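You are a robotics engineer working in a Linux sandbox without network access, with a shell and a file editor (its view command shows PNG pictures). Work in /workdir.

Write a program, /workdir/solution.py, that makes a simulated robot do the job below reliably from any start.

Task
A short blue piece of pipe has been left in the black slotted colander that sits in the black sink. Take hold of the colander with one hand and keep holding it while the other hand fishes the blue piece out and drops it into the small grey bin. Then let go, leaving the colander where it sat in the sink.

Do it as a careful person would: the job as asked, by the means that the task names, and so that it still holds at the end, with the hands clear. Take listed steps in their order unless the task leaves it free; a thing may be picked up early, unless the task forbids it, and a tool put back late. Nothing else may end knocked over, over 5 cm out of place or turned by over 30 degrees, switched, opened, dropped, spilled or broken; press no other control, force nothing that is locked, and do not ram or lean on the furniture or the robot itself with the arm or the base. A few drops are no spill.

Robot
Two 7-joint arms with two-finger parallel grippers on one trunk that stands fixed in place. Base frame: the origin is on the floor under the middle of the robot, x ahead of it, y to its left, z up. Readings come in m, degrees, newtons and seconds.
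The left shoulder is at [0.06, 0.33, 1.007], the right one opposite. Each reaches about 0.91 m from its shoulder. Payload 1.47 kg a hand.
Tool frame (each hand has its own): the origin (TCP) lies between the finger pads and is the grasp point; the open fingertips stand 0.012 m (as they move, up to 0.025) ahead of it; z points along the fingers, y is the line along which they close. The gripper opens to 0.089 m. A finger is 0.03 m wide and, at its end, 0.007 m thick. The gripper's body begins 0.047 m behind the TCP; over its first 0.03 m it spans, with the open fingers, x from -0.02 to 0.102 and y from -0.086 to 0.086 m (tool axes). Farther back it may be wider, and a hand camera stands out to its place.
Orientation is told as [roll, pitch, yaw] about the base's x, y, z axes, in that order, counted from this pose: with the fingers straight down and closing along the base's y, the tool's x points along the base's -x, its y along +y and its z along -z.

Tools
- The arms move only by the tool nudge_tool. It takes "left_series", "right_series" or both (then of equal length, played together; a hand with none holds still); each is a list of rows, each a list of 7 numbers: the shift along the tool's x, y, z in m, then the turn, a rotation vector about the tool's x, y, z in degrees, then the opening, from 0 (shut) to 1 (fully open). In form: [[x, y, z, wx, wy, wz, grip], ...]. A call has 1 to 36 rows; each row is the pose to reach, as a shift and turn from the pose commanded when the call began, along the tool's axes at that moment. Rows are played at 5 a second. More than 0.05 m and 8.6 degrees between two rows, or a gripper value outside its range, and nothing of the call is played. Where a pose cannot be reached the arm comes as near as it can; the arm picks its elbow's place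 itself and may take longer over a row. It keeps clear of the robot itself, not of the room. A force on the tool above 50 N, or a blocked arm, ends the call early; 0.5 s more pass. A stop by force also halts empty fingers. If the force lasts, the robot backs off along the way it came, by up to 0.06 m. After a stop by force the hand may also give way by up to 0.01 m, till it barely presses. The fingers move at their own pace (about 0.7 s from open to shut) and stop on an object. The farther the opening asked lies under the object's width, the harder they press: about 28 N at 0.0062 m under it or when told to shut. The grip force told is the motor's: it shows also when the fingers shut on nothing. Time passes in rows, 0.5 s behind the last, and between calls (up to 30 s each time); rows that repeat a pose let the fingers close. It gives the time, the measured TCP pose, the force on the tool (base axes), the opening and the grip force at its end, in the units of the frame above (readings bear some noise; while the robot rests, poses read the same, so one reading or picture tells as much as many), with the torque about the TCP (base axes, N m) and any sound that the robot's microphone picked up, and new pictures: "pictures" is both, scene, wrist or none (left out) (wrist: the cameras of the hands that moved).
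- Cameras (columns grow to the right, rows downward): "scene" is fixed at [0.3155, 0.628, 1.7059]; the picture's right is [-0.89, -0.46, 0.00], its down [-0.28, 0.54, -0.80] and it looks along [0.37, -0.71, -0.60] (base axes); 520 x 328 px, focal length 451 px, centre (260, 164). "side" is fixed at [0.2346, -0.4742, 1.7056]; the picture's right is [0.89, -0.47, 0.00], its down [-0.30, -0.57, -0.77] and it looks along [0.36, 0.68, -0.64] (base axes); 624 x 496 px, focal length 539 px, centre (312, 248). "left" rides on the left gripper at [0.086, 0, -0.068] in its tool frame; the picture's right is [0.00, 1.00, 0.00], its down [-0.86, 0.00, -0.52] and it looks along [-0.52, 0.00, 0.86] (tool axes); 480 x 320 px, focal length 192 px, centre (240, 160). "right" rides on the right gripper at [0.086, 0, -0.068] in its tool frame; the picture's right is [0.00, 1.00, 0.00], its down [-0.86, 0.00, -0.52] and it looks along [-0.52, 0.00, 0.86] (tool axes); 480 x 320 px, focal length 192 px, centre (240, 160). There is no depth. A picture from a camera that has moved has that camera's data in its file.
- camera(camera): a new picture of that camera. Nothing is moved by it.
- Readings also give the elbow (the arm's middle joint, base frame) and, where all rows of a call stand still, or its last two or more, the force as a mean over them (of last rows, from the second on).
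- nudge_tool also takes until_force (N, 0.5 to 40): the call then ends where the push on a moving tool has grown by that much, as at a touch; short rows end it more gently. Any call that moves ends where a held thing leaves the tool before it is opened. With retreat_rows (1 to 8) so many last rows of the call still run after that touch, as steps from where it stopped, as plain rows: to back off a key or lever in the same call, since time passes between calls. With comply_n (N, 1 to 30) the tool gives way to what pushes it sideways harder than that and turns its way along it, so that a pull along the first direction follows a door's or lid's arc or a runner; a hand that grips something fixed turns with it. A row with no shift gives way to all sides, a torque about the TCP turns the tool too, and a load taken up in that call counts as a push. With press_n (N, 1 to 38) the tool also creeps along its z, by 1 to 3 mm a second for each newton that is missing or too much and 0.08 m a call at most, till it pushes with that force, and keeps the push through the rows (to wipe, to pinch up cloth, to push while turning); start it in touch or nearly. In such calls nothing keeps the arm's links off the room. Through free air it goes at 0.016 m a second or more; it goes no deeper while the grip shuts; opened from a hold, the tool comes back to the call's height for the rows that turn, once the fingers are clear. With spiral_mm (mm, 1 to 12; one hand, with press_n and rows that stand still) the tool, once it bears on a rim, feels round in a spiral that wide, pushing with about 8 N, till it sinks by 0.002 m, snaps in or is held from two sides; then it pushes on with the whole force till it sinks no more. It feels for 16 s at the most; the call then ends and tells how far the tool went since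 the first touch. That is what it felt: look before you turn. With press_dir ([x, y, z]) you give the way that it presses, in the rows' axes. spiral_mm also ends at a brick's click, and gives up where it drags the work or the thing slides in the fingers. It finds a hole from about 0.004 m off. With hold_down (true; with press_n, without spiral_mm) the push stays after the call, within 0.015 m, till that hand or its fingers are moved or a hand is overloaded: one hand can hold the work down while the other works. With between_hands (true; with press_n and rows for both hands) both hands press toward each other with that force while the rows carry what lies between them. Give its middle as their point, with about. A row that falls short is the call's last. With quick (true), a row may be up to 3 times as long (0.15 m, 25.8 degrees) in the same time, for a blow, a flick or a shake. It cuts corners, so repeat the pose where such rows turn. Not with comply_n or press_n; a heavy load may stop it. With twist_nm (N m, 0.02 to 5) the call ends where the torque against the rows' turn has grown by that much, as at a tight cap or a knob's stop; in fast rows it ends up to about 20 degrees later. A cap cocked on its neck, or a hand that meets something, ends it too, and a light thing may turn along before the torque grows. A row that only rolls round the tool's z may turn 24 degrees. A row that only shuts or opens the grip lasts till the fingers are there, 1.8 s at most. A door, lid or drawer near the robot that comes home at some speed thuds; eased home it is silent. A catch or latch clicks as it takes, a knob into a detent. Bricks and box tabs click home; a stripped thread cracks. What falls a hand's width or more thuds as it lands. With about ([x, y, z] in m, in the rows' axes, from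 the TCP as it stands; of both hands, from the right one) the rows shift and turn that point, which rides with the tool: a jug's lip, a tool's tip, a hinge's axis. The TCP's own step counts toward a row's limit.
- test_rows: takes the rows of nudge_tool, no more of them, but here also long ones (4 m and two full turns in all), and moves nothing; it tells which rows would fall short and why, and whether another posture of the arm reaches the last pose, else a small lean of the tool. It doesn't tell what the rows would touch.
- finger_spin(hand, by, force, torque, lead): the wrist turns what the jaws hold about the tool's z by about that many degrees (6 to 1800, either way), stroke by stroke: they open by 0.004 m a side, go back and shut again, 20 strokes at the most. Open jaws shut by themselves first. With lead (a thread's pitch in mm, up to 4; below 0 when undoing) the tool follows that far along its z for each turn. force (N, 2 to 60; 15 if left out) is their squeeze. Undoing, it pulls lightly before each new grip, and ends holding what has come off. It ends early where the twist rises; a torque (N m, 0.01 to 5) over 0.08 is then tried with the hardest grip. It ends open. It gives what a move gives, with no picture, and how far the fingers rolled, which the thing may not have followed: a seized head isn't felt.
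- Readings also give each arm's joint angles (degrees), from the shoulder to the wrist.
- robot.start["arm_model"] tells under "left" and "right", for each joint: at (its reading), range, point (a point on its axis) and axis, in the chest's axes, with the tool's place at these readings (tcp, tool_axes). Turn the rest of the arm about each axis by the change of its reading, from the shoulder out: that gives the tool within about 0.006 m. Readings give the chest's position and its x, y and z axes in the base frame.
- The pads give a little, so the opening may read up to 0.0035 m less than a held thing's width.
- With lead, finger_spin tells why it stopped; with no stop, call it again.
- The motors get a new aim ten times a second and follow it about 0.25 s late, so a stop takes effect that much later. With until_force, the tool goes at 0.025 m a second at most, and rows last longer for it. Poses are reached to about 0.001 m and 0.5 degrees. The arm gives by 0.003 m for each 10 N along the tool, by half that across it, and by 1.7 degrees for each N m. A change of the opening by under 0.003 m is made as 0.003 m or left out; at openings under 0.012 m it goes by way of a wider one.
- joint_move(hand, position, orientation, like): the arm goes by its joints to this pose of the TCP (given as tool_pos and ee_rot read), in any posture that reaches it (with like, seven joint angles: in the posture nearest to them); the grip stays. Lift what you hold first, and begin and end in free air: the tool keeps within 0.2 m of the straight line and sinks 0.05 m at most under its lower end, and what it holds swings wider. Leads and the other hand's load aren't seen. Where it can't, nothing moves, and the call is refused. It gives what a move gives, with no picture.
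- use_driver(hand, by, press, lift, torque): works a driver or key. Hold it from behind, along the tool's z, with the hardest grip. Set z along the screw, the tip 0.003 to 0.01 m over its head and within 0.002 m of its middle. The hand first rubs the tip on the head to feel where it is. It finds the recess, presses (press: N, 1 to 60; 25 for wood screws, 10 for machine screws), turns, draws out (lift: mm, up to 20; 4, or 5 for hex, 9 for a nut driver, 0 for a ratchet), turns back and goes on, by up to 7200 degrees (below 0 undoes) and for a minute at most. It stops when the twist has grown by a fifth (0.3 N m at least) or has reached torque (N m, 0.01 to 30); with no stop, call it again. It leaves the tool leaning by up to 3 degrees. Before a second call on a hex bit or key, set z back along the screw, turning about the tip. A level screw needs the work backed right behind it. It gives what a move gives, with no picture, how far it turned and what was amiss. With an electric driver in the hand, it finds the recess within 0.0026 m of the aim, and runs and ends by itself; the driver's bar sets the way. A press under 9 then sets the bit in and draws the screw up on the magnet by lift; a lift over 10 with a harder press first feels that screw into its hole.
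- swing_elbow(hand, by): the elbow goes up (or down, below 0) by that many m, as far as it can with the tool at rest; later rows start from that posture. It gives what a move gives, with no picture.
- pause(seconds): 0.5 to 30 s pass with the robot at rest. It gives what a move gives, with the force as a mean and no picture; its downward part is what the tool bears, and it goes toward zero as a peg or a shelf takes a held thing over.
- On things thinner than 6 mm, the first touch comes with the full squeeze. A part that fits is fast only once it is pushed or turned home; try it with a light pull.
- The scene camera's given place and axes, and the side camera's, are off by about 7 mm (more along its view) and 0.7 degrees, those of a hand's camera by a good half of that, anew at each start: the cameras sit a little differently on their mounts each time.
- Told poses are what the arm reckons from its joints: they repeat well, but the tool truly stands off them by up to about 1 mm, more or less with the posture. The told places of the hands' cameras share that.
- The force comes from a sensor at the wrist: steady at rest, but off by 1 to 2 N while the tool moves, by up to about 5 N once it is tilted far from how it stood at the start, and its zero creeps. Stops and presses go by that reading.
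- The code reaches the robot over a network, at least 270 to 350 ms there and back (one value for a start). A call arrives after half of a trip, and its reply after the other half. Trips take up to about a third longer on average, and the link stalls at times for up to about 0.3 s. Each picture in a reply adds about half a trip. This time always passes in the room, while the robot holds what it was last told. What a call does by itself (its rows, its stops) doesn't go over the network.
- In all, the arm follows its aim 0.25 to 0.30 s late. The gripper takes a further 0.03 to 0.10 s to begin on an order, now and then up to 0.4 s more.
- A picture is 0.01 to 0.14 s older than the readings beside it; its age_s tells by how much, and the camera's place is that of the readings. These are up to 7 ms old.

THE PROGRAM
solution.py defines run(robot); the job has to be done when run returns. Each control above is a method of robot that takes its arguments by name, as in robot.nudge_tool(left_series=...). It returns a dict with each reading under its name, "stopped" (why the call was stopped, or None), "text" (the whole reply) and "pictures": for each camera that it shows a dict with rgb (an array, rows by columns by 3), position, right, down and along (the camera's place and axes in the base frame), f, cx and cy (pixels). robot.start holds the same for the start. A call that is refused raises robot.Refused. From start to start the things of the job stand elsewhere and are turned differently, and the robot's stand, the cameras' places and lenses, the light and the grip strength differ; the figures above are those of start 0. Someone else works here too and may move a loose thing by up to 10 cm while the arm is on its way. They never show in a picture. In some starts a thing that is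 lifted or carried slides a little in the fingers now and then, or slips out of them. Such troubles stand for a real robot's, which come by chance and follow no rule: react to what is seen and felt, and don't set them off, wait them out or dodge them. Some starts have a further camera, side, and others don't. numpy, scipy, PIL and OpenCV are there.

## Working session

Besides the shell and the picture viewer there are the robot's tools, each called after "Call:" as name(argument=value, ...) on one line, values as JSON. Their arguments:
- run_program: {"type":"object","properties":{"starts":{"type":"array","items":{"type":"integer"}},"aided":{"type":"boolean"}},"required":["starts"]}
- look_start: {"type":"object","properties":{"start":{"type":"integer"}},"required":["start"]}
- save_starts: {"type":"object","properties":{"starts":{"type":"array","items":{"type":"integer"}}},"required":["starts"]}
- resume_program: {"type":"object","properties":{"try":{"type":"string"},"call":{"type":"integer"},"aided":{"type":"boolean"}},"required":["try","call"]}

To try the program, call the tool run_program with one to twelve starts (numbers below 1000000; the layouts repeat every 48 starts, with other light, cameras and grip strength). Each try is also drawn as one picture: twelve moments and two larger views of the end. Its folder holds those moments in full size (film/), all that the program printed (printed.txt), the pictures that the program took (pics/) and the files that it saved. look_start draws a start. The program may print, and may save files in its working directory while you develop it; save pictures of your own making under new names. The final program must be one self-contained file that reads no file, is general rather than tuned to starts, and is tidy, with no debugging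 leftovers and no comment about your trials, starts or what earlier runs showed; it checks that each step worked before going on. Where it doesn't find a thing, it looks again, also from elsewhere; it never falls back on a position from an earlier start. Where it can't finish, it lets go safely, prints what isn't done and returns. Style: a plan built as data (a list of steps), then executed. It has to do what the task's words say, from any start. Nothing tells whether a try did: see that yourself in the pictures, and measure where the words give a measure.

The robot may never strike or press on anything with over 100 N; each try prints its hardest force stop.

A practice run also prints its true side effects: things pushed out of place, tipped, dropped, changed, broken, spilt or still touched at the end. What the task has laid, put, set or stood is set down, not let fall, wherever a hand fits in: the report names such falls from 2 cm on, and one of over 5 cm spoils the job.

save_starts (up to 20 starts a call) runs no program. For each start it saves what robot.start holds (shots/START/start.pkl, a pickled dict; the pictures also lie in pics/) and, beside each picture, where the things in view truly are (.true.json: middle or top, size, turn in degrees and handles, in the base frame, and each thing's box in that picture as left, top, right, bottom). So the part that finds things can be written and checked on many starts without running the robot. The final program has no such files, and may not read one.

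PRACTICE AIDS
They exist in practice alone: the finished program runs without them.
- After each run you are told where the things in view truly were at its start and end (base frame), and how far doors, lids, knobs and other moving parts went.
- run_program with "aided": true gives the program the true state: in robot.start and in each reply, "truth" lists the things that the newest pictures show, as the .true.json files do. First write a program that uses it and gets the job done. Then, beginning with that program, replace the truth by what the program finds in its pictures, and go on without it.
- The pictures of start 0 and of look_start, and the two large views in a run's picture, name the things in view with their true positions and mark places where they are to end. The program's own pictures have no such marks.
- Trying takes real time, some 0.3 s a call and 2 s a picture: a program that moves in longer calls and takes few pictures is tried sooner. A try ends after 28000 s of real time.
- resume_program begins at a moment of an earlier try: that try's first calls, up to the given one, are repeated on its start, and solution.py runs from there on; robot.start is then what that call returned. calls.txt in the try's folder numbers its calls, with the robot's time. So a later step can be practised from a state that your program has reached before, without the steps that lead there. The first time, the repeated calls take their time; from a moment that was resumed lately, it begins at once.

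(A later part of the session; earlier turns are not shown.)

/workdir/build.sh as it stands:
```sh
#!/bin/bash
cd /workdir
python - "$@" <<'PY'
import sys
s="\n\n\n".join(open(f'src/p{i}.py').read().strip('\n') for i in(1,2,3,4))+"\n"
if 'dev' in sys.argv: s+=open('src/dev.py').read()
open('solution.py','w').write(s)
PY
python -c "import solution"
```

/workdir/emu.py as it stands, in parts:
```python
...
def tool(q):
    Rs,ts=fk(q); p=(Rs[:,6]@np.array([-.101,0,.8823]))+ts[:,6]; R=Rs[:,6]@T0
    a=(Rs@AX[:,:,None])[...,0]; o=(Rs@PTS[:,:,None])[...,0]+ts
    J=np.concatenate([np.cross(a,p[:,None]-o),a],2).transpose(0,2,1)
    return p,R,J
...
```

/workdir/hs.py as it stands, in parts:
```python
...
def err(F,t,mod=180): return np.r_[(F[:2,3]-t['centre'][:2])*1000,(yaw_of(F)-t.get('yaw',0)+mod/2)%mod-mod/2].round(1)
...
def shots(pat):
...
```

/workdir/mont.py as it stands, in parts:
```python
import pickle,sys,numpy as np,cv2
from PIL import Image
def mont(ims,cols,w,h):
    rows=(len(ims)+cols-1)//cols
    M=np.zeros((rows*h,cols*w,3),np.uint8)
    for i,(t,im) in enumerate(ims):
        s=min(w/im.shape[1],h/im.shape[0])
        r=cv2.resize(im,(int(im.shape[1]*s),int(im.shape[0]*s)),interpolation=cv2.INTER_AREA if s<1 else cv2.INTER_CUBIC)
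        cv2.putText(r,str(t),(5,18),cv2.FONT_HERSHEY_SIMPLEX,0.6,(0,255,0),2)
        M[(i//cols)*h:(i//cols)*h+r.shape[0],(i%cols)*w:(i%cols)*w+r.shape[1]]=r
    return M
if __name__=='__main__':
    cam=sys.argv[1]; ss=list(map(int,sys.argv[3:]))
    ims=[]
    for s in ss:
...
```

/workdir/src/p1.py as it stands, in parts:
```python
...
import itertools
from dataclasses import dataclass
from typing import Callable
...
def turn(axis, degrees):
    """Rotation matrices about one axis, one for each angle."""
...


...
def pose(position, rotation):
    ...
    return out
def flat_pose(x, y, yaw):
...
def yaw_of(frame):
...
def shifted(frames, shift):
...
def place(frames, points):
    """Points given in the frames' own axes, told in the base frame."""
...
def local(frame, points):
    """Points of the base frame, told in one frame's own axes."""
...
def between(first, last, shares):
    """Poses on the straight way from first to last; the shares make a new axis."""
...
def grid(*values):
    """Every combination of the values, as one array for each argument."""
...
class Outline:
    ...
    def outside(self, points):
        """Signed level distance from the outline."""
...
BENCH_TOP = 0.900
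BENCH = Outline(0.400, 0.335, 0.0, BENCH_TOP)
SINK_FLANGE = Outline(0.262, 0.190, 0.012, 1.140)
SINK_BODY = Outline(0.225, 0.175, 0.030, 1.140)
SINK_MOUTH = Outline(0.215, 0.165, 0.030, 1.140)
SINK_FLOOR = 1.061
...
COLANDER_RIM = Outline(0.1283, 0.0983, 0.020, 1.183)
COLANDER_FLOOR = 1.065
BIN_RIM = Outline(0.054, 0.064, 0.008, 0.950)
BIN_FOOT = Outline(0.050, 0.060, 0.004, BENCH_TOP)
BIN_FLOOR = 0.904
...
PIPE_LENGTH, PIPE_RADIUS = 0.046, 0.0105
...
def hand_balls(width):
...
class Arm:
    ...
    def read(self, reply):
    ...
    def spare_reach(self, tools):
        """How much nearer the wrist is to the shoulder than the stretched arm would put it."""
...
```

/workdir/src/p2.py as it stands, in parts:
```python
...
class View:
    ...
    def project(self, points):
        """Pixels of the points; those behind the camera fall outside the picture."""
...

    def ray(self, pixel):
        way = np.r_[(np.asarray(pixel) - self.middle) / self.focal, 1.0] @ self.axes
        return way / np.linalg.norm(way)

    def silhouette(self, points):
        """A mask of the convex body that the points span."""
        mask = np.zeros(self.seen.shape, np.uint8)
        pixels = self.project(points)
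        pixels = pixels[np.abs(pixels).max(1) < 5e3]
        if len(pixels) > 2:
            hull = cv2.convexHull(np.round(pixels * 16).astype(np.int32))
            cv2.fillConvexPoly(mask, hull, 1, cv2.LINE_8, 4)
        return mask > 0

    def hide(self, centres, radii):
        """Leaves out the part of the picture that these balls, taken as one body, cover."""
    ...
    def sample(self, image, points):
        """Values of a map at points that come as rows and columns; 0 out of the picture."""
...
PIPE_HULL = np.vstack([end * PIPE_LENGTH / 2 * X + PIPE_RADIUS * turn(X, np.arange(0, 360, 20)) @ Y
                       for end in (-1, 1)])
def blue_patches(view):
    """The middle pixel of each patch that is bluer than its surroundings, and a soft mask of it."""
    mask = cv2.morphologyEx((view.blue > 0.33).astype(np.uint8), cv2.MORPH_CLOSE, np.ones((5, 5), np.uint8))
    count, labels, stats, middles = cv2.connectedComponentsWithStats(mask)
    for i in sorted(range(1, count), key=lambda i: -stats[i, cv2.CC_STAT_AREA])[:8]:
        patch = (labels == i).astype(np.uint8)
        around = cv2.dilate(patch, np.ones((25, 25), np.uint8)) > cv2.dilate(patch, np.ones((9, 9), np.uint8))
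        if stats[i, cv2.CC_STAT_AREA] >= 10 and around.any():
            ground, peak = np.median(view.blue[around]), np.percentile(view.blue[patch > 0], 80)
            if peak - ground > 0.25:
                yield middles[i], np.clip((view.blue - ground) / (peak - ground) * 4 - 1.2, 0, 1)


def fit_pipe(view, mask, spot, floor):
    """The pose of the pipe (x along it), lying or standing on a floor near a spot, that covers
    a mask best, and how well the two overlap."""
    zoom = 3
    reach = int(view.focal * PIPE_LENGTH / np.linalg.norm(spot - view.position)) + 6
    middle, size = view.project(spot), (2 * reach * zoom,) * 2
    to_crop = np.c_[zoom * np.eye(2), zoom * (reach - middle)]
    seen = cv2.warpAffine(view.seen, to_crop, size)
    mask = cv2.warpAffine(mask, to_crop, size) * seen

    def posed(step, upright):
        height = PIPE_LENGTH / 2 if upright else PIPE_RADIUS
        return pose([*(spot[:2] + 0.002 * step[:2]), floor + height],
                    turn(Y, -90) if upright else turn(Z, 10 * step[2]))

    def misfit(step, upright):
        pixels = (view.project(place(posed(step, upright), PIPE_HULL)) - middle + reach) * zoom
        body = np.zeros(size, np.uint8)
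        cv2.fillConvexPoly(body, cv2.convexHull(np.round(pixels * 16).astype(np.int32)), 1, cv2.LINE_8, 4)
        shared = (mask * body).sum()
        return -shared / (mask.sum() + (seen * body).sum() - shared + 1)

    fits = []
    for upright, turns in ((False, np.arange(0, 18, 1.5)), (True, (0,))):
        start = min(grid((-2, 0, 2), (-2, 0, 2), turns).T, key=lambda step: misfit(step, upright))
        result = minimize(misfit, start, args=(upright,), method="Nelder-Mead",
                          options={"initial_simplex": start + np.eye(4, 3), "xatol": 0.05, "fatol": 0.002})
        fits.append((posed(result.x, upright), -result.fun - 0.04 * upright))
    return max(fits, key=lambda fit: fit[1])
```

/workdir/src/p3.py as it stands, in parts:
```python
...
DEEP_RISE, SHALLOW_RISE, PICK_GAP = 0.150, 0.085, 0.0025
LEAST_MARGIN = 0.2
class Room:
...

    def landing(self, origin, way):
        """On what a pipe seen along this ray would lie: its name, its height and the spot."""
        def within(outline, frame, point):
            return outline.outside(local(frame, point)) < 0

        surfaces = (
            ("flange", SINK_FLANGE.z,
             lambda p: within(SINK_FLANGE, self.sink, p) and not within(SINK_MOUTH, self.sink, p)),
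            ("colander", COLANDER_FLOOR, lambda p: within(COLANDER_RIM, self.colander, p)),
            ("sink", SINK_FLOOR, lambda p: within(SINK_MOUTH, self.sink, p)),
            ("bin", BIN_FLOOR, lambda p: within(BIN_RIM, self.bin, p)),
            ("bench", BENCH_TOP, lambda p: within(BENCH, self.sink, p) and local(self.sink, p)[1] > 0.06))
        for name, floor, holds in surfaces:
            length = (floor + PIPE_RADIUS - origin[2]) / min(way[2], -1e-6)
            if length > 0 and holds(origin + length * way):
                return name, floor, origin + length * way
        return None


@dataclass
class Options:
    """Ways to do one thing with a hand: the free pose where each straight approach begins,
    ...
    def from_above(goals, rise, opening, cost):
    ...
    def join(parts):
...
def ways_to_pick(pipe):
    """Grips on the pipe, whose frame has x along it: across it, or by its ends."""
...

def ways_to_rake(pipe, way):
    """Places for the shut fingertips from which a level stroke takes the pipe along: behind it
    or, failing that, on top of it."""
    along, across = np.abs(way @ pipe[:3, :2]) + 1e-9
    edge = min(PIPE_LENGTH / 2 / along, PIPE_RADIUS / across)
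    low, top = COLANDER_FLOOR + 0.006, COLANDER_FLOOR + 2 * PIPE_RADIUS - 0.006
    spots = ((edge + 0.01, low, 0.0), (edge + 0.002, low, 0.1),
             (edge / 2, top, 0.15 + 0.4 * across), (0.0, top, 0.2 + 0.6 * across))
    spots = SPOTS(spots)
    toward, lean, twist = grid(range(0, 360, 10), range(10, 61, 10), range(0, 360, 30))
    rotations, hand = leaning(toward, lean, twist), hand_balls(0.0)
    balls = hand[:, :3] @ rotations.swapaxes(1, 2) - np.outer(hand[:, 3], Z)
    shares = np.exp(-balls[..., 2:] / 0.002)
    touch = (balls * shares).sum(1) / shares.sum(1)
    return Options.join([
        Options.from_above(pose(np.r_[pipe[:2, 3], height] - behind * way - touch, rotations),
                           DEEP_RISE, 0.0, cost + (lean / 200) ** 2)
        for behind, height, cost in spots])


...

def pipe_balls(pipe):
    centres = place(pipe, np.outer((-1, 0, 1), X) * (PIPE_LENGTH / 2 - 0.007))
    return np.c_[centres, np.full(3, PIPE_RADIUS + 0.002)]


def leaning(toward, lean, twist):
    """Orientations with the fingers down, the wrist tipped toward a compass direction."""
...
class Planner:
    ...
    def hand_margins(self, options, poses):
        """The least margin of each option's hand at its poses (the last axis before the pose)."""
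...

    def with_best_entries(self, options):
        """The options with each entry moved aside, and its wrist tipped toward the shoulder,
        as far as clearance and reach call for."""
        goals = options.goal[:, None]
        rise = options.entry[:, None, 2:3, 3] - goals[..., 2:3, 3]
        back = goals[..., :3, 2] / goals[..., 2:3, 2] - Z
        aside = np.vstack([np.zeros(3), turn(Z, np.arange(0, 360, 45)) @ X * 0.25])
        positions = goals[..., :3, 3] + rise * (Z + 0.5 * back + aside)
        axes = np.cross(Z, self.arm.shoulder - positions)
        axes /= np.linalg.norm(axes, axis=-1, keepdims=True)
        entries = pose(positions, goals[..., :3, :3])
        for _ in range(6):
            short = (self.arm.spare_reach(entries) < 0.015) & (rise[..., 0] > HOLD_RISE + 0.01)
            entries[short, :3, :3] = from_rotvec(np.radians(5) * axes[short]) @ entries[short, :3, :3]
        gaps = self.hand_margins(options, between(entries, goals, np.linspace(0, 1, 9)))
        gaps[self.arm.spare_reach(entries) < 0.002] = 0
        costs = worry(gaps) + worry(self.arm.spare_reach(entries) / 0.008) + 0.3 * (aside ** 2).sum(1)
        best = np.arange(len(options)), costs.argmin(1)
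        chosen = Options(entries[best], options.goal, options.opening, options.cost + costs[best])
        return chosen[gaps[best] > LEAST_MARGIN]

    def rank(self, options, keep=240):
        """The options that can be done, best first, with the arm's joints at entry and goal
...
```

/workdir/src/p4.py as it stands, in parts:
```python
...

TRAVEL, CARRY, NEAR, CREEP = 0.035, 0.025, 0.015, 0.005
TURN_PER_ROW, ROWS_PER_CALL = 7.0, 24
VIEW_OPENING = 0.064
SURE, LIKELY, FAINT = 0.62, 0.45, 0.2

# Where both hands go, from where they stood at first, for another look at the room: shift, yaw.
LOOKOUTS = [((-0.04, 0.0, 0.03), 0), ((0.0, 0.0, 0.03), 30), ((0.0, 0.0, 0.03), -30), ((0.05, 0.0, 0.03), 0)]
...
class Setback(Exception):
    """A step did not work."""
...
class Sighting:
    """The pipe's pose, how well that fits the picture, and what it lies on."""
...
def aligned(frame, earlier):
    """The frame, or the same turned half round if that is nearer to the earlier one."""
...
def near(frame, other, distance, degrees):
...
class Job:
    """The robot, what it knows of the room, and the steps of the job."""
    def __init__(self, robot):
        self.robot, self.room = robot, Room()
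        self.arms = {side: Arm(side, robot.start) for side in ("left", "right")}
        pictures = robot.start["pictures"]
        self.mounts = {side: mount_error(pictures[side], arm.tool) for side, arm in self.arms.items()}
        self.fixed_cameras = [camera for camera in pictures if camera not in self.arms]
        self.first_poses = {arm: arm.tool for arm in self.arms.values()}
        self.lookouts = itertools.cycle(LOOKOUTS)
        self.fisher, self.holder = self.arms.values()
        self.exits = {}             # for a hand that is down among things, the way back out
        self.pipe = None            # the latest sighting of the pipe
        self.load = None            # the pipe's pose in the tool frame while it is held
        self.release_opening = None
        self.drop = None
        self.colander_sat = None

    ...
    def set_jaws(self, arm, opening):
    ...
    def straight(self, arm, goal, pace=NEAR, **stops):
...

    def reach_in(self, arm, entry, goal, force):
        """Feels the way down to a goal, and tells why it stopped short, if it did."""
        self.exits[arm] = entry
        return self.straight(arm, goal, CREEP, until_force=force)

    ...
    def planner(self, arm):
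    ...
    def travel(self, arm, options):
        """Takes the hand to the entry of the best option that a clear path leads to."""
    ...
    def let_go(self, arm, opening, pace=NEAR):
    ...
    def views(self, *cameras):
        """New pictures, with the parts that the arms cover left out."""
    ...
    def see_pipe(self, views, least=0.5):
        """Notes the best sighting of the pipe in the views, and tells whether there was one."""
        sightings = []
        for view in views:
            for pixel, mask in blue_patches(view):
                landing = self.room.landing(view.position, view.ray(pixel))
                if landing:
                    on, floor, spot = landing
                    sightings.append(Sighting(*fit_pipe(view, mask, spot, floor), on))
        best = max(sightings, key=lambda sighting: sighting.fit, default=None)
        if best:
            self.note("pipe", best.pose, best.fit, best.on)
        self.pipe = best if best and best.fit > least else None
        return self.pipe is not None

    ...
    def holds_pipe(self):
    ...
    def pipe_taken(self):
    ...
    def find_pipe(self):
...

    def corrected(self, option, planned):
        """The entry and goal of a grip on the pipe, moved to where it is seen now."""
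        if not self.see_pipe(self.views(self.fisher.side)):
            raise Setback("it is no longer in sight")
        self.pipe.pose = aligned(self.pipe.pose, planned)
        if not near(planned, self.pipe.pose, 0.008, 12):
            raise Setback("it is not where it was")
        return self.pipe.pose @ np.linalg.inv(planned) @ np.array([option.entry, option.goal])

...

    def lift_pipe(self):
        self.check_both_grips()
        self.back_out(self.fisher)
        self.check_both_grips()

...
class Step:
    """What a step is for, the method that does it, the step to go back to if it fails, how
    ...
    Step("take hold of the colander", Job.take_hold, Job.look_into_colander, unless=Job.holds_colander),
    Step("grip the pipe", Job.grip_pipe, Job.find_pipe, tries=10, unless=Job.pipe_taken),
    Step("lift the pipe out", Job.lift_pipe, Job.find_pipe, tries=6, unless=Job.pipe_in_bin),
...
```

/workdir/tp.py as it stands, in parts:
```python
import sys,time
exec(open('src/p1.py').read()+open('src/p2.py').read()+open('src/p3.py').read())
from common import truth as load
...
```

Call:
run_program(starts=[1,16], aided=true)

```text
start 1: the program ran to its end; ended at 332 s after 154 calls; force stops 0; side effects: none; picture: runs/012_start1/film.png
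truly, at the start (base frame, m): sink colander middle [0.67, -0.26, 1.122], turned 90.0 degrees; pipe offcut middle [0.7, -0.26, 1.076], turned 90.0 degrees; parts bin middle [0.42, -0.246, 0.925], turned 160.0 degrees
truly, at the end (base frame, m): sink colander middle [0.671, -0.261, 1.122], turned 89.0 degrees; pipe offcut middle [0.757, -0.167, 1.076], turned 89.0 degrees; parts bin middle [0.42, -0.246, 0.925], turned 160.0 degrees; flanged sink middle [0.69, -0.2, 1.097], turned 90.0 degrees; foam packing block middle [0.815, -0.14, 1.111]; sink bowl middle [0.69, -0.195, 0.977], turned 90.0 degrees; drain kit carton middle [0.75, 0.084, 0.957], turned 90.0 degrees; braided tap hose middle [0.881, -0.368, 0.984]
ay there
2 270 the right hand has no clear way there
2 90 the right hand has no clear way there
1 270 the right hand has no clear way there
Could not grip the pipe: the right hand has no clear way there.
2 0 the right hand has no clear way there
2 180 the right hand has no clear way there
3 0 the right hand has no clear way there
0 180 the right hand has no clear way there
0 90 the right hand has no clear way there
2 270 the right hand has no clear way there
2 90 the right hand has no clear way there
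1 270 the right hand has no clear way there
Could not grip the pipe: the right hand has no clear way there.
2 0 the right hand has no clear way there
2 180 the right hand has no clear way there
3 0 the right hand has no clear way there
0 180 the right hand has no clear way there
0 90 the right hand has no clear way there
2 270 the right hand has no clear way there
2 90 the right hand has no clear way there
1 270 the right hand has no clear way there
Could not grip the pipe: the right hand has no clear way there.
2 0 the right hand has no clear way there
2 180 the right hand has no clear way there
3 0 the right hand has no clear way there
0 180 the right hand has no clear way there
0 90 the right hand has no clear way there
2 270 the right hand has no clear way there
2 90 the right hand has no clear way there
1 270 the right hand has no clear way there
Could not grip the pipe: the right hand has no clear way there.
2 0 the right hand has no clear way there
2 180 the right hand has no clear way there
3 0 the right hand has no clear way there
0 180 the right hand has no clear way there
0 90 the right hand has no clear way there
2 270 the right hand has no clear way there
2 90 the right hand has no clear way there
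1 270 the right hand has no clear way there
Could not grip the pipe: the right hand has no clear way there.
2 0 the right hand has no clear way there
2 180 the right hand has no clear way there
3 0 the right hand has no clear way there
0 180 the right hand has no clear way there
0 90 the right hand has no clear way there
2 270 the right hand has no clear way there
2 90 the right hand has no clear way there
1 270 the right hand has no clear way there
Could not grip the pipe: the right hand has no clear way there.
Not done: grip the pipe; lift the pipe out; carry the pipe to the bin; drop the pipe into the bin; let go of the colander; move the hands clear; confirm that the pipe is in the bin; confirm that the colander is in its place.
calls 154 time 332.2

start 16: the program ran to its end; ended at 224 s after 110 calls; force stops 0; side effects: none; picture: runs/012_start16/film.png
truly, at the start (base frame, m): sink colander middle [0.693, 0.113, 1.122], turned 135.0 degrees; pipe offcut middle [0.714, 0.134, 1.076], turned 135.0 degrees; parts bin middle [0.501, -0.029, 0.925], turned 15.0 degrees; flanged sink middle [0.665, 0.17, 1.097], turned 135.0 degrees
truly, at the end (base frame, m): sink colander middle [0.695, 0.113, 1.122], turned 135.0 degrees; pipe offcut middle [0.683, 0.246, 1.076], turned 135.0 degrees; parts bin middle [0.501, -0.029, 0.925], turned 15.0 degrees; flanged sink middle [0.665, 0.17, 1.097], turned 135.0 degrees; foam packing block middle [0.711, 0.301, 1.111]; sink bowl middle [0.661, 0.173, 0.977], turned 135.0 degrees; braided tap hose middle [0.919, 0.185, 0.984]; braided tap hose middle [0.925, 0.178, 0.974]; drain kit carton middle [0.506, 0.413, 0.957], turned 135.0 degrees
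clear way there
0 90 the left hand has no clear way there
2 270 the left hand has no clear way there
2 90 the left hand has no clear way there
1 270 the left hand has no clear way there
Could not grip the pipe: the left hand has no clear way there.
2 0 the left hand has no clear way there
2 180 the left hand has no clear way there
3 0 the left hand has no clear way there
0 180 the left hand has no clear way there
0 90 the left hand has no clear way there
2 270 the left hand has no clear way there
2 90 the left hand has no clear way there
1 270 the left hand has no clear way there
Could not grip the pipe: the left hand has no clear way there.
2 0 the left hand has no clear way there
2 180 the left hand has no clear way there
3 0 the left hand has no clear way there
0 180 the left hand has no clear way there
0 90 the left hand has no clear way there
2 270 the left hand has no clear way there
2 90 the left hand has no clear way there
1 270 the left hand has no clear way there
Could not grip the pipe: the left hand has no clear way there.
2 0 the left hand has no clear way there
2 180 the left hand has no clear way there
3 0 the left hand has no clear way there
0 180 the left hand has no clear way there
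0 90 the left hand has no clear way there
2 270 the left hand has no clear way there
2 90 the left hand has no clear way there
1 270 the left hand has no clear way there
Could not grip the pipe: the left hand has no clear way there.
2 0 the left hand has no clear way there
2 180 the left hand has no clear way there
3 0 the left hand has no clear way there
0 180 the left hand has no clear way there
0 90 the left hand has no clear way there
2 270 the left hand has no clear way there
2 90 the left hand has no clear way there
1 270 the left hand has no clear way there
Could not grip the pipe: the left hand has no clear way there.
2 0 the left hand has no clear way there
2 180 the left hand has no clear way there
3 0 the left hand has no clear way there
0 180 the left hand has no clear way there
0 90 the left hand has no clear way there
2 270 the left hand has no clear way there
2 90 the left hand has no clear way there
1 270 the left hand has no clear way there
Could not grip the pipe: the left hand has no clear way there.
Not done: grip the pipe; lift the pipe out; carry the pipe to the bin; drop the pipe into the bin; let go of the colander; move the hands clear; confirm that the pipe is in the bin; confirm that the colander is in its place.
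calls 110 time 223.5
```

```bash
cd /workdir && for s in 1 16; do grep -v "no clear way" runs/012_start$s/printed.txt | cut -c1-190; done; grep -n "see pipe" runs/012_start1/trace.txt | head -12 | cut -c1-110
```

```text
2 0 0.04 press lean 20 stop False [-0.1, 0.6, 0.1] dz 0.2 | None [-0.7, -2.6, 5.3] dz -13.9 [ 78. -45.] yaw -17 col [0.667, -0.262]
  stop@30 stopped in row 12 (right hand): the force on the tool changed by as mu [0.7178, -0.1823, 1.1145]
2 180 0.04 0.0015 lean 30 stop True [-0.3, 1.4, 0.7] dz 7.8 | None [0.2, 2.8, 3.4] dz 7.4 [ 42. -33.] yaw -17 col [0.667, -0.262]
  stop@40 stopped in row 12 (right hand): the force on the tool changed by as mu [0.7021, -0.2186, 1.114]
3 0 0.04 0.0015 lean 20 stop True [0.0, 1.2, 0.0] dz 7.2 | None [-0.6, 0.0, 3.3] dz 6.9 [ 79. -45.] yaw -17 col [0.668, -0.262]
  stop@50 stopped in row 8 (right hand): the force on the tool changed by as muc [0.7366, -0.1925, 1.1104]
0 90 0.03 0 lean 20 stop True [0.0, 1.1, 0.0] dz 13.1 | None [1.1, 1.1, 2.8] dz 14.3 [ 84. -26.] yaw -17 col [0.668, -0.262]
  stop@60 stopped in row 13 (right hand): the force on the tool changed by as mu [0.6871, -0.1823, 1.1141]
  MOVED sink colander 10mm to [   3.   -9. 1123.] yaw 1 call 64
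  MOVED sink colander 7mm to [-1.000e+00  7.000e+00  1.123e+03] yaw -1 call 65
2 270 0.03 0.0015 lean 30 stop True [-0.5, 1.7, 0.9] dz 6.9 | None [0.5, 2.0, 5.5] dz 7.1 [ 86. -16.] yaw -16 col [0.67, -0.261]
  stop@70 stopped in row 12 (right hand): the force on the tool changed by as mu [0.6897, -0.176, 1.1147]
  MOVED pipe offcut 22mm to [  81.  -28. 1076.] yaw -15 call 74
2 90 0.03 press lean 30 stop True [-0.1, 1.7, 0.6] dz 7.5 | None [-0.1, 1.5, -0.1] dz 1.4 [ 81. -28.] yaw -15 col [0.669, -0.262]
  MOVED sink colander 12mm to [   3.  -11. 1125.] yaw 1 call 82
  MOVED sink colander 8mm to [  -2.    7. 1128.] yaw 0 call 83
  MOVED pipe offcut 150mm to [ 102.   81. 1076.] yaw 0 call 83
1 270 0.03 0 lean 30 stop False [-0.4, 1.5, -0.2] dz -0.3 | None [-0.6, 1.5, 0.0] dz -0.3 [102.  83.] yaw 0 col [0.672, -0.26]
  MOVED sink colander 15mm to [  -5.   14. 1122.] yaw -3 call 103
  stop@103 stopped in row 9 (right hand): the force on the tool changed by as muc [0.597, -0.1967, 1.0973]
  MOVED sink colander 11mm to [-1.000e+00  6.000e+00  1.131e+03] yaw 0 call 105
  MOVED sink colander 12mm to [   2.   -7. 1122.] yaw 1 call 106
0 90 0.03 0 lean 40 stop False [-0.7, 1.5, -0.7] dz 0.5 | stopped in row 9 (right hand): the force [-0.5, 0.5, 1.6] dz 2.0 [102.  68.] yaw 0 col [0.66, -0.265]
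  stop@123 stopped in row 14 (right hand): the force on the tool changed by as mu [0.601, -0.1667, 1.112]
  MOVED sink colander 7mm to [  -0.    3. 1128.] yaw 0 call 125
  MOVED pipe offcut 173mm to [  95.  -84. 1076.] yaw 0 call 127
2 90 0.03 press lean 40 stop True [-0.6, 1.2, 1.4] dz 5.7 | None [31.1, 4.3, 5.8] dz 5.7 [ 95. -84.] yaw 0 col [0.657, -0.266]
  stop@132 stopped in row 4 (right hand): the force on the tool changed by as muc [0.7324, -0.188, 1.1386]
  MOVED sink colander 12mm to [   4.  -11. 1122.] yaw 2 call 134
  stop@134 stopped in row 6 (right hand): the force on the tool changed by as muc [0.7459, -0.1832, 1.1405]
1 270 0.03 0 lean 30 stop True [-0.9, 1.7, 0.1] dz 40.9 | stopped in row 6 (right hand): the force [-0.3, 2.3, 0.2] dz 42.8 [ 94. -84.] yaw 0 col [0.671, -0.26]
Not done: grip the pipe; lift the pipe out; carry the pipe to the bin; drop the pipe into the bin; let go of the colander; move the hands clear; confirm that the pipe is in the bin; confirm 
calls 154 time 332.2
  stop@19 stopped in row 13 (left hand): the force on the tool changed by as muc [0.725, 0.126, 1.1131]
2 0 0.04 press lean 20 stop True [-0.6, 0.4, 2.4] dz 6.3 | None [1.0, -0.7, 4.3] dz 6.4 [ 38. -30.] yaw 0 col [0.693, 0.112]
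  stop@28 stopped in row 13 (left hand): the force on the tool changed by as muc [0.6815, 0.1592, 1.1106]
2 180 0.04 0.0015 lean 20 stop True [0.1, -0.6, 1.4] dz 5.6 | None [0.3, -0.3, 4.3] dz 5.3 [ 15. -33.] yaw -1 col [0.693, 0.112]
3 0 0.04 0.0015 lean 20 stop False [0.3, 0.2, 0.7] dz -0.1 | None [0.6, -0.4, 0.8] dz -0.2 [ 97. -78.] yaw -5 col [0.693, 0.112]
  stop@56 stopped in row 14 (left hand): the force on the tool changed by as muc [0.6643, 0.229, 1.1093]
  MOVED sink colander 9mm to [-1.000e+00 -8.000e+00  1.122e+03] yaw -2 call 58
  MOVED sink colander 11mm to [   3.   11. 1122.] yaw 4 call 61
2 270 0.03 0.0015 lean 40 stop True [0.4, -0.7, 0.9] dz 5.0 | None [-3.9, -5.3, 6.6] dz 6.9 [ 99. -74.] yaw 13 col [0.694, 0.113]
  stop@72 stopped in row 13 (left hand): the force on the tool changed by as muc [0.6663, 0.2319, 1.1119]
2 90 0.03 press lean 40 stop True [0.5, 0.0, 1.6] dz 7.6 | None [0.3, -0.3, 0.9] dz -0.8 [100. -79.] yaw 13 col [0.694, 0.113]
  stop@93 stopped in row 10 (left hand): the force on the tool changed by as muc [0.6675, 0.2223, 1.1079]
  MOVED sink colander 6mm to [ 1.000e+00 -6.000e+00  1.122e+03] yaw -2 call 95
  MOVED sink colander 9mm to [  -0.    8. 1122.] yaw 3 call 98
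1 270 0.03 0 lean 40 stop True [0.7, -0.8, 0.6] dz 10.6 | None [-3.1, -7.3, 6.2] dz 14.8 [103. -86.] yaw 0 col [0.695, 0.113]
Not done: grip the pipe; lift the pipe out; carry the pipe to the bin; drop the pipe into the bin; let go of the colander; move the hands clear; confirm that the pipe is in the bin; confirm 
calls 110 time 223.5
9:   9 see pipe [ 0.698 -0.262  1.076] 90 [0.77, 'colander'] err [-2.2 -1.7] yaw 0.3
26:   25 see pipe [ 0.712 -0.188  1.076] 70 [0.79, 'colander'] err [-1.5 -3.2] yaw -1.5
38:   36 see pipe [ 0.701 -0.22   1.076] 72 [0.83, 'colander'] err [-0.3  1.5] yaw 0.2
49:   46 see pipe [ 0.714 -0.183  1.076] 71 [0.84, 'colander'] err [-0.1  1.1] yaw -0.6
60:   56 see pipe [ 0.692 -0.182  1.076] 74 [0.78, 'colander'] err [-2.7 -3.7] yaw 2.2
71:   66 see pipe [ 0.685 -0.173  1.076] 82 [0.76, 'colander'] err [-2.9  1.7] yaw 8.7
81:   75 see pipe [ 0.697 -0.18   1.076] 75 [0.74, 'colander'] err [-1.2  0.8] yaw 0.7
91:   84 see pipe [ 0.589 -0.155  1.076] 90 [0.46, 'colander'] err [-2.6  3.7] yaw -0.1
92:   87 see pipe [ 0.577 -0.165  1.076] 132 [0.76, 'colander'] err [-13.9  -5.9] yaw 42.4
97:   91 see pipe [0.352 0.048 0.91 ] 88 [0.29, 'bench'] err [-237.9  206.3] yaw -1.6
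100:   93 see pipe [ 0.597 -0.183  1.088] 0 [0.49, 'colander'] err [  7.3 -25.2] yaw -90.0
105:   97 see pipe [ 0.585 -0.187  1.076] 73 [0.7, 'colander'] err [ -4.4 -29.3] yaw -17.2
```

```bash
cd /workdir && python - <<'EOF'
p=open('src/p2.py').read()
a=p.index("    def ray(self, pixel):"); b=p.index("    def silhouette")
p=p[:a]+'''    def on_level(self, pixels, z):
        """Where the pixels' rays come down to a height (the camera's place if it is lower)."""
        ways = (pixels - self.middle) / self.focal @ self.axes[:2] + self.axes[2]
        return self.position + ways * min(z - self.position[2], 0) / np.minimum(ways[..., 2:], -1e-6)

    def through(self, outline, frame):
        """A mask of the pixels whose rays pass through an outline."""
        pixels = np.dstack(np.indices(self.seen.shape)[::-1])
        return outline.outside(local(frame, self.on_level(pixels, outline.z))) < 0

'''+p[b:]
p=p.replace("yield middles[i], np.clip(","yield middles[i].round().astype(int), np.clip(")
a=p.index("def fit_pipe"); 
p=p[:a]+'''def share_in_sight(view, area, pipe):
    """How much of the pipe falls within an area of the picture and is not hidden by an arm."""
    points = np.vstack([PIPE_HULL * (share, 0.7, 0.7) for share in (0.25, 0.75)])
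    return view.sample(view.seen * area, place(pipe, points)[None]).mean()


def fit_pipe(view, blue, area, spot):
    """The pose of the pipe (x along it), lying or standing near a spot on a floor, that covers
    the blue in an area of the picture best, and how well the two overlap."""
    zoom = 3
    reach = int(view.focal * PIPE_LENGTH / np.linalg.norm(spot - view.position)) + 6
    middle, size = view.project(spot + PIPE_RADIUS * Z), (2 * reach * zoom,) * 2
    to_crop = np.c_[zoom * np.eye(2), zoom * (reach - middle)]
    seen = cv2.warpAffine(view.seen * area, to_crop, size)
    blue = cv2.warpAffine(blue, to_crop, size) * seen

    def posed(step, upright):
        return pose(spot + (*0.002 * step[:2], PIPE_LENGTH / 2 if upright else PIPE_RADIUS),
                    turn(Y, -90) if upright else turn(Z, 10 * step[2]))

    def misfit(step, upright):
        pixels = (view.project(place(posed(step, upright), PIPE_HULL)) - middle + reach) * zoom
        body = np.zeros(size, np.uint8)
        cv2.fillConvexPoly(body, cv2.convexHull(np.round(pixels * 16).astype(np.int32)), 1, cv2.LINE_8, 4)
        shared = (blue * body).sum()
        return -shared / (blue.sum() + (seen * body).sum() - shared + 1)

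    fits = []
    for upright, turns in ((False, np.arange(0, 18, 1.5)), (True, (0,))):
        start = min(grid((-3, 0, 3), (-3, 0, 3), turns).T, key=lambda step: misfit(step, upright))
        result = minimize(misfit, start, args=(upright,), method="Nelder-Mead",
                          options={"initial_simplex": start + np.eye(4, 3), "xatol": 0.05, "fatol": 0.002})
        fits.append((posed(result.x, upright), -result.fun - 0.04 * upright))
    found, overlap = max(fits, key=lambda fit: fit[1])
    return found, overlap * min(share_in_sight(view, area, found) / 0.9, 1.0)
'''
open('src/p2.py','w').write(p)

p=open('src/p3.py').read()
a=p.index("    def landing(self"); b=p.index("@dataclass\nclass Options")
p=p[:a]+'''    def surfaces(self, view):
        """By name, the surfaces on which the pipe could lie: each one's height and the area of
        the picture that shows it. Outlines without a name stand for outer walls, which hide."""
        outlines = (
            ("colander", COLANDER_FLOOR, COLANDER_RIM, self.colander),
            (None, None, replace(COLANDER_RIM, z=COLANDER_FLOOR), self.colander),
            ("sink", SINK_FLOOR, SINK_MOUTH, self.sink),
            ("flange", SINK_FLANGE.z, SINK_FLANGE, self.sink),
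            (None, None, replace(SINK_BODY, z=SINK_FLOOR), self.sink),
            ("bin", BIN_FLOOR, BIN_RIM, self.bin),
            (None, None, BIN_FOOT, self.bin),
            (None, None, BENCH, self.sink @ flat_pose(0, 0.06 - BENCH.half_y, 0)),
            ("bench", BENCH_TOP, BENCH, self.sink))
        surfaces, covered = {}, np.zeros(view.seen.shape, bool)
        for name, height, outline, frame in outlines:
            area = view.through(outline, frame) & ~covered
            covered |= area
            if name:
                surfaces[name] = height, area
        return surfaces


'''+p[b:]
a=p.index("def ways_to_rake"); b=p.index("def pipe_balls")
p=p[:a]+'''def ways_to_rake(pipe, stroke):
    """Places for the shut fingertips from which a level stroke takes the pipe along: behind it
    or, for a stroke along its length, also on top of it."""
    way = stroke / np.linalg.norm(stroke)
    low, top = COLANDER_FLOOR + 0.006, COLANDER_FLOOR + 2 * PIPE_RADIUS - 0.004
    if abs(way @ pipe[:3, 0]) > 0.7:
        spots = ((PIPE_LENGTH / 2 + 0.01, low, 0.0), (0.012, top, 0.1), (0.0, top, 0.15), (-0.01, top, 0.3))
    else:
        spots = ((PIPE_RADIUS + 0.01, low, 0.0), (PIPE_RADIUS + 0.003, low, 0.3))
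    toward, lean, twist = grid(range(0, 360, 10), range(10, 61, 10), range(0, 360, 30))
    rotations, hand = leaning(toward, lean, twist), hand_balls(0.0)
    undersides = hand[:, :3] @ rotations.swapaxes(1, 2) - np.outer(hand[:, 3], Z)
    shares = np.exp(-undersides[..., 2:] / 0.002)
    touch = (undersides * shares).sum(1) / shares.sum(1)
    return Options.join([
        Options.from_above(pose(np.r_[pipe[:2, 3], height] - behind * way - touch, rotations),
                           DEEP_RISE, 0.0, cost + (lean / 200) ** 2)
        for behind, height, cost in spots])


'''+p[b:]
p=p.replace('''    def with_best_entries(''','''    def with_room_for(self, options, stroke):
        """The options whose hand is still clear and in reach after a stroke from the goal."""
        ends = shifted(options.goal, stroke)
        return options[(self.hand_margins(options, ends[:, None]) > LEAST_MARGIN) & (self.arm.spare_reach(ends) > 0)]

    def with_best_entries(''')
open('src/p3.py','w').write(p)
p=open('src/p1.py').read().replace("from dataclasses import dataclass","from dataclasses import dataclass, replace"); open('src/p1.py','w').write(p)

p=open('src/p4.py').read()
p=p.replace('''            for pixel, mask in blue_patches(view):
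                landing = self.room.landing(view.position, view.ray(pixel))
                if landing:
                    on, floor, spot = landing
                    sightings.append(Sighting(*fit_pipe(view, mask, spot, floor), on))
''','''            surfaces = self.room.surfaces(view)
            for (pixel, blue), (name, (height, area)) in itertools.product(blue_patches(view), surfaces.items()):
                if area[pixel[1], pixel[0]]:
                    spot = view.on_level(pixel, height + PIPE_RADIUS) - PIPE_RADIUS * Z
                    sightings.append(Sighting(*fit_pipe(view, blue, area, spot), name))
''')
a=p.index("    def corrected(self"); b=p.index("    def lift_pipe")
p=p[:a]+'''    def pipe_lies_well(self):
        if self.pipe_taken() or self.pipe.on != "colander":
            return True
        grips = self.planner(self.fisher).rank(ways_to_pick(self.pipe.pose))[0]
        return grips.cost.min(initial=np.inf) < AWKWARD_GRIP / (1 + self.failed_grips)

    def rake_pipe(self):
        """Strokes the pipe toward the colander's middle until it can be gripped."""
        arm = self.fisher
        for _ in range(3):
            ways = turn(Z, yaw_of(self.pipe.pose) + np.arange(0, 360, 90)) @ X
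            lengths = np.minimum(ways @ (self.room.colander_middle - self.pipe.pose[:3, 3]), 0.055)
            for i in (i for i in (0, 2, 1, 3) if lengths[i] > 0.02):
                stroke = lengths[i] * ways[i]
                options = self.planner(arm).with_room_for(ways_to_rake(self.pipe.pose, stroke), stroke)
                if len(self.planner(arm).rank(options)[0]):
                    break
            else:
                return
            option = self.travel(arm, options)
            self.straight(arm, between(option.entry, option.goal, (0.8,))[0])
            if self.reach_in(arm, option.entry, option.goal, force=3, pace=FEEL) and i in (0, 2):
                stops = {"press_n": 5, "press_dir": (-arm.tool[2, :3]).tolist()}
            else:
                stops = {"until_force": 6}
            self.straight(arm, shifted(arm.tool, stroke), CREEP, **stops)
            self.straight(arm, shifted(arm.tool, 0.02 * Z), CREEP)
            self.find_pipe()
            if self.pipe_lies_well():
                return

    def corrected(self, option, planned):
        """The entry and goal of a grip, moved to where the pipe is seen now. Where a wall hides
        it from the hand's camera, the last sighting stands."""
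        view, last = self.views(self.fisher.side)[0], self.pipe
        if self.see_pipe([view]):
            self.pipe.pose = aligned(self.pipe.pose, planned)
        elif share_in_sight(view, self.room.surfaces(view)[last.on][1], last.pose) < 0.75:
            self.pipe = last
        if self.pipe is None or not near(planned, self.pipe.pose, 0.008, 12):
            raise Setback("it is not where it was")
        return self.pipe.pose @ np.linalg.inv(planned) @ np.array([option.entry, option.goal])

    def grip_pipe(self):
        arm, planned = self.fisher, self.pipe.pose
        self.failed_grips += 1
        option = self.travel(arm, ways_to_pick(planned))
        entry, goal = self.corrected(option, planned)
        self.exits[arm] = entry
        self.straight(arm, between(entry, goal, (0.7,))[0])
        entry, goal = self.corrected(option, planned)
        self.reach_in(arm, entry, goal, force=6)
        self.set_jaws(arm, 0.0)
        if not self.holds_pipe():
            self.let_go(arm, option.opening)
            raise Setback("the fingers missed it")
        self.failed_grips = 0
        self.load, self.release_opening = np.linalg.inv(arm.tool) @ self.pipe.pose, option.opening

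'''+p[b:]
p=p.replace("AWKWARD_GRIP / (1 + self.failed_grips)","AWKWARD_GRIP / max(self.failed_grips, 1)")
p=p.replace('''    def reach_in(self, arm, entry, goal, force):''','''    def reach_in(self, arm, entry, goal, force, pace=CREEP):''').replace("return self.straight(arm, goal, CREEP, until_force=force)","return self.straight(arm, goal, pace, until_force=force)")
p=p.replace("TRAVEL, CARRY, NEAR, CREEP = 0.035, 0.025, 0.015, 0.005","TRAVEL, CARRY, NEAR, CREEP, FEEL = 0.035, 0.025, 0.015, 0.005, 0.002")
p=p.replace("SURE, LIKELY, FAINT = 0.62, 0.45, 0.2\n","SURE, LIKELY, FAINT = 0.62, 0.45, 0.2\nAWKWARD_GRIP = 1.2\n")
p=p.replace("        self.release_opening = None\n","        self.failed_grips = 0\n        self.release_opening = None\n")
p=p.replace('''    Step("grip the pipe",''','''    Step("rake the pipe away from the walls", Job.rake_pipe, Job.find_pipe, unless=Job.pipe_lies_well),
    Step("grip the pipe",''')
open('src/p4.py','w').write(p)
EOF
cat > t6.py <<'EOF'
# pipe finder on logged pictures
from hs import *
tot=[]
for tag,job,c,mk,th,rgb in shots(sys.argv[1]):
    if job.load is not None or int(tag.split(':')[1])<5: continue
    v=mk(); N=[]; job.note=lambda *w:N.append(w); t=time.time(); ok=job.see_pipe([v]); t=time.time()-t
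    T=th['pipe offcut']; P=pose(T['centre'],turn(Z,T.get('yaw',0))); on='bin' if T['centre'][2]<1 else 'colander'
    sh=share_in_sight(v,job.room.surfaces(v)[on][1],P)
    e=err(N[-1][1],T) if N else None
    if ok: tot.append([np.hypot(*e[:2]),abs(e[2]),N[-1][2]])
    if (ok and (np.hypot(*e[:2])>5 or abs(e[2])>7)) or (not ok and sh>.5 and c in job.arms) or (N and np.hypot(*e[:2])>40): print(tag,'ok' if ok else '--','share %.2f'%sh,N and ('fit %.2f'%N[-1][2],N[-1][3]),e,local(job.room.colander,P[:3,3])[:2]*100,'t %.1f'%t)
print(len(tot),np.percentile(tot,[5,50,95,100],axis=0))
EOF
./build.sh dev; (python t6.py 'runs/012*' > o1.txt 2>&1 & python t6.py 'runs/010*' > o2.txt 2>&1; wait; cat o1.txt o2.txt)
```

```text
012_start1:66:right ok share 1.00 ('fit 0.76', 'colander') [-2.9  2.   8.4] [ 8.63 -1.65] t 0.1
012_start1:84:right -- share 1.00 ('fit 0.46', 'colander') [-2.1  3.7 -1.5] [10.2  8.1] t 0.1
012_start1:91:right -- share 0.00 ('fit 0.19', 'bench') [-238.   210.8   -0.1] [10.2  8.3] t 0.1
012_start1:93:right -- share 1.00 ('fit 0.49', 'colander') [  7. -25. -90.] [10.2  8.3] t 0.1
012_start1:97:right -- share 0.67 ('fit 0.01', 'colander') [ -3.5 -29.5 -15.9] [10.2  8.3] t 0.1
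012_start1:98:right -- share 0.65 ('fit 0.00', 'colander') [ -3.8 -29.2 -17.6] [10.2  8.3] t 0.1
012_start1:113:right -- share 1.00 ('fit 0.32', 'colander') [-4.2 -0.9  5.1] [10.28  6.56] t 0.1
012_start1:138:right ok share 1.00 ('fit 0.68', 'colander') [ -4.    0.  -11.3] [ 9.45 -8.44] t 0.1
012_start1:139:right ok share 1.00 ('fit 0.58', 'colander') [ -4.1   0.  -10. ] [ 9.55 -8.43] t 0.1
012_start1:140:right ok share 1.00 ('fit 0.60', 'colander') [ -4.9  -0.9 -10.9] [ 9.55 -8.43] t 0.1
012_start1:142:right ok share 1.00 ('fit 0.58', 'colander') [ -4.6  -0.1 -15.1] [ 9.55 -8.43] t 0.1
012_start1:143:right ok share 1.00 ('fit 0.53', 'colander') [ -5.6  -0.7 -20.7] [ 9.55 -8.43] t 0.1
012_start1:145:right -- share 1.00 ('fit 0.49', 'colander') [ -5.6  -3.1 -89. ] [ 9.55 -8.43] t 0.1
012_start1:152:right ok share 1.00 ('fit 0.71', 'colander') [-2.9 -0.9  7.9] [ 9.45 -8.44] t 0.1
012_start16:44:right ok share 1.00 ('fit 0.68', 'colander') [-5.8  9.6 -4.3] [ 9.69 -7.85] t 0.1
012_start16:49:left -- share 1.00 [] None [ 9.69 -7.85] t 0.1
012_start16:63:right ok share 1.00 ('fit 0.89', 'colander') [-10.8  10.    2. ] [ 9.83 -7.42] t 0.1
012_start16:78:right ok share 1.00 ('fit 0.73', 'colander') [-4.2  4.8  2.7] [10.04 -7.92] t 0.1
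012_start16:80:side ok share 1.00 ('fit 0.71', 'colander') [-7.8 -8.5  1.3] [10.04 -7.92] t 0.1
012_start16:83:left -- share 1.00 [] None [10.04 -7.92] t 0.1
012_start16:101:left ok share 1.00 ('fit 0.58', 'colander') [-3.7  5.  -4. ] [10.25 -8.56] t 0.1
41 [[ 0.82  0.2   0.55]
 [ 3.13  2.6   0.71]
 [11.22 11.3   0.84]
 [14.72 20.7   0.89]]
108 [[0.58 0.14 0.76]
 [2.12 0.7  0.85]
 [3.83 2.76 0.93]
 [4.53 4.   0.95]]
```

```bash
cd /workdir && cat > v6.py <<'EOF'
from hs import *
want=sys.argv[2:]; ims=[]
for tag,job,c,mk,th,rgb in shots(sys.argv[1]):
    if not any(w in tag for w in want): continue
    v=mk(); T=th['pipe offcut']; P=pose(T['centre'],turn(Z,T.get('yaw',0))); m=v.project(P[:3,3]).round().astype(int)
    def crop(im): return cv2.resize(cv2.getRectSubPix(im,(80,80),(float(m[0]),float(m[1]))),None,fx=3,fy=3,interpolation=cv2.INTER_NEAREST)
    a=crop((255*(rgb/255)**.6).astype(np.uint8)); b=crop((np.clip(v.blue*1.2+.2,0,1)*255).astype(np.uint8)); b=np.dstack([b]*3)
    h=cv2.convexHull(((v.project(place(P,PIPE_HULL))-m+40)*3).astype(np.int32)); cv2.polylines(b,[h],True,(255,0,0),1)
    cv2.putText(a,tag[9:],(3,14),0,.5,(255,255,0),1); ims.append(np.vstack([a,b]))
rows=[np.hstack((ims+[ims[0]*0]*6)[i:i+6]) for i in range(0,len(ims),6)]
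Image.fromarray(np.vstack(rows)).save('view/b1.png')
EOF
python v6.py 'runs/012*' t1:66: t1:84: t1:93: t1:113: t1:138: t1:143: t1:145: t1:152: t16:49: t16:83: t16:101: t16:63:
```

```text
(no output)
```

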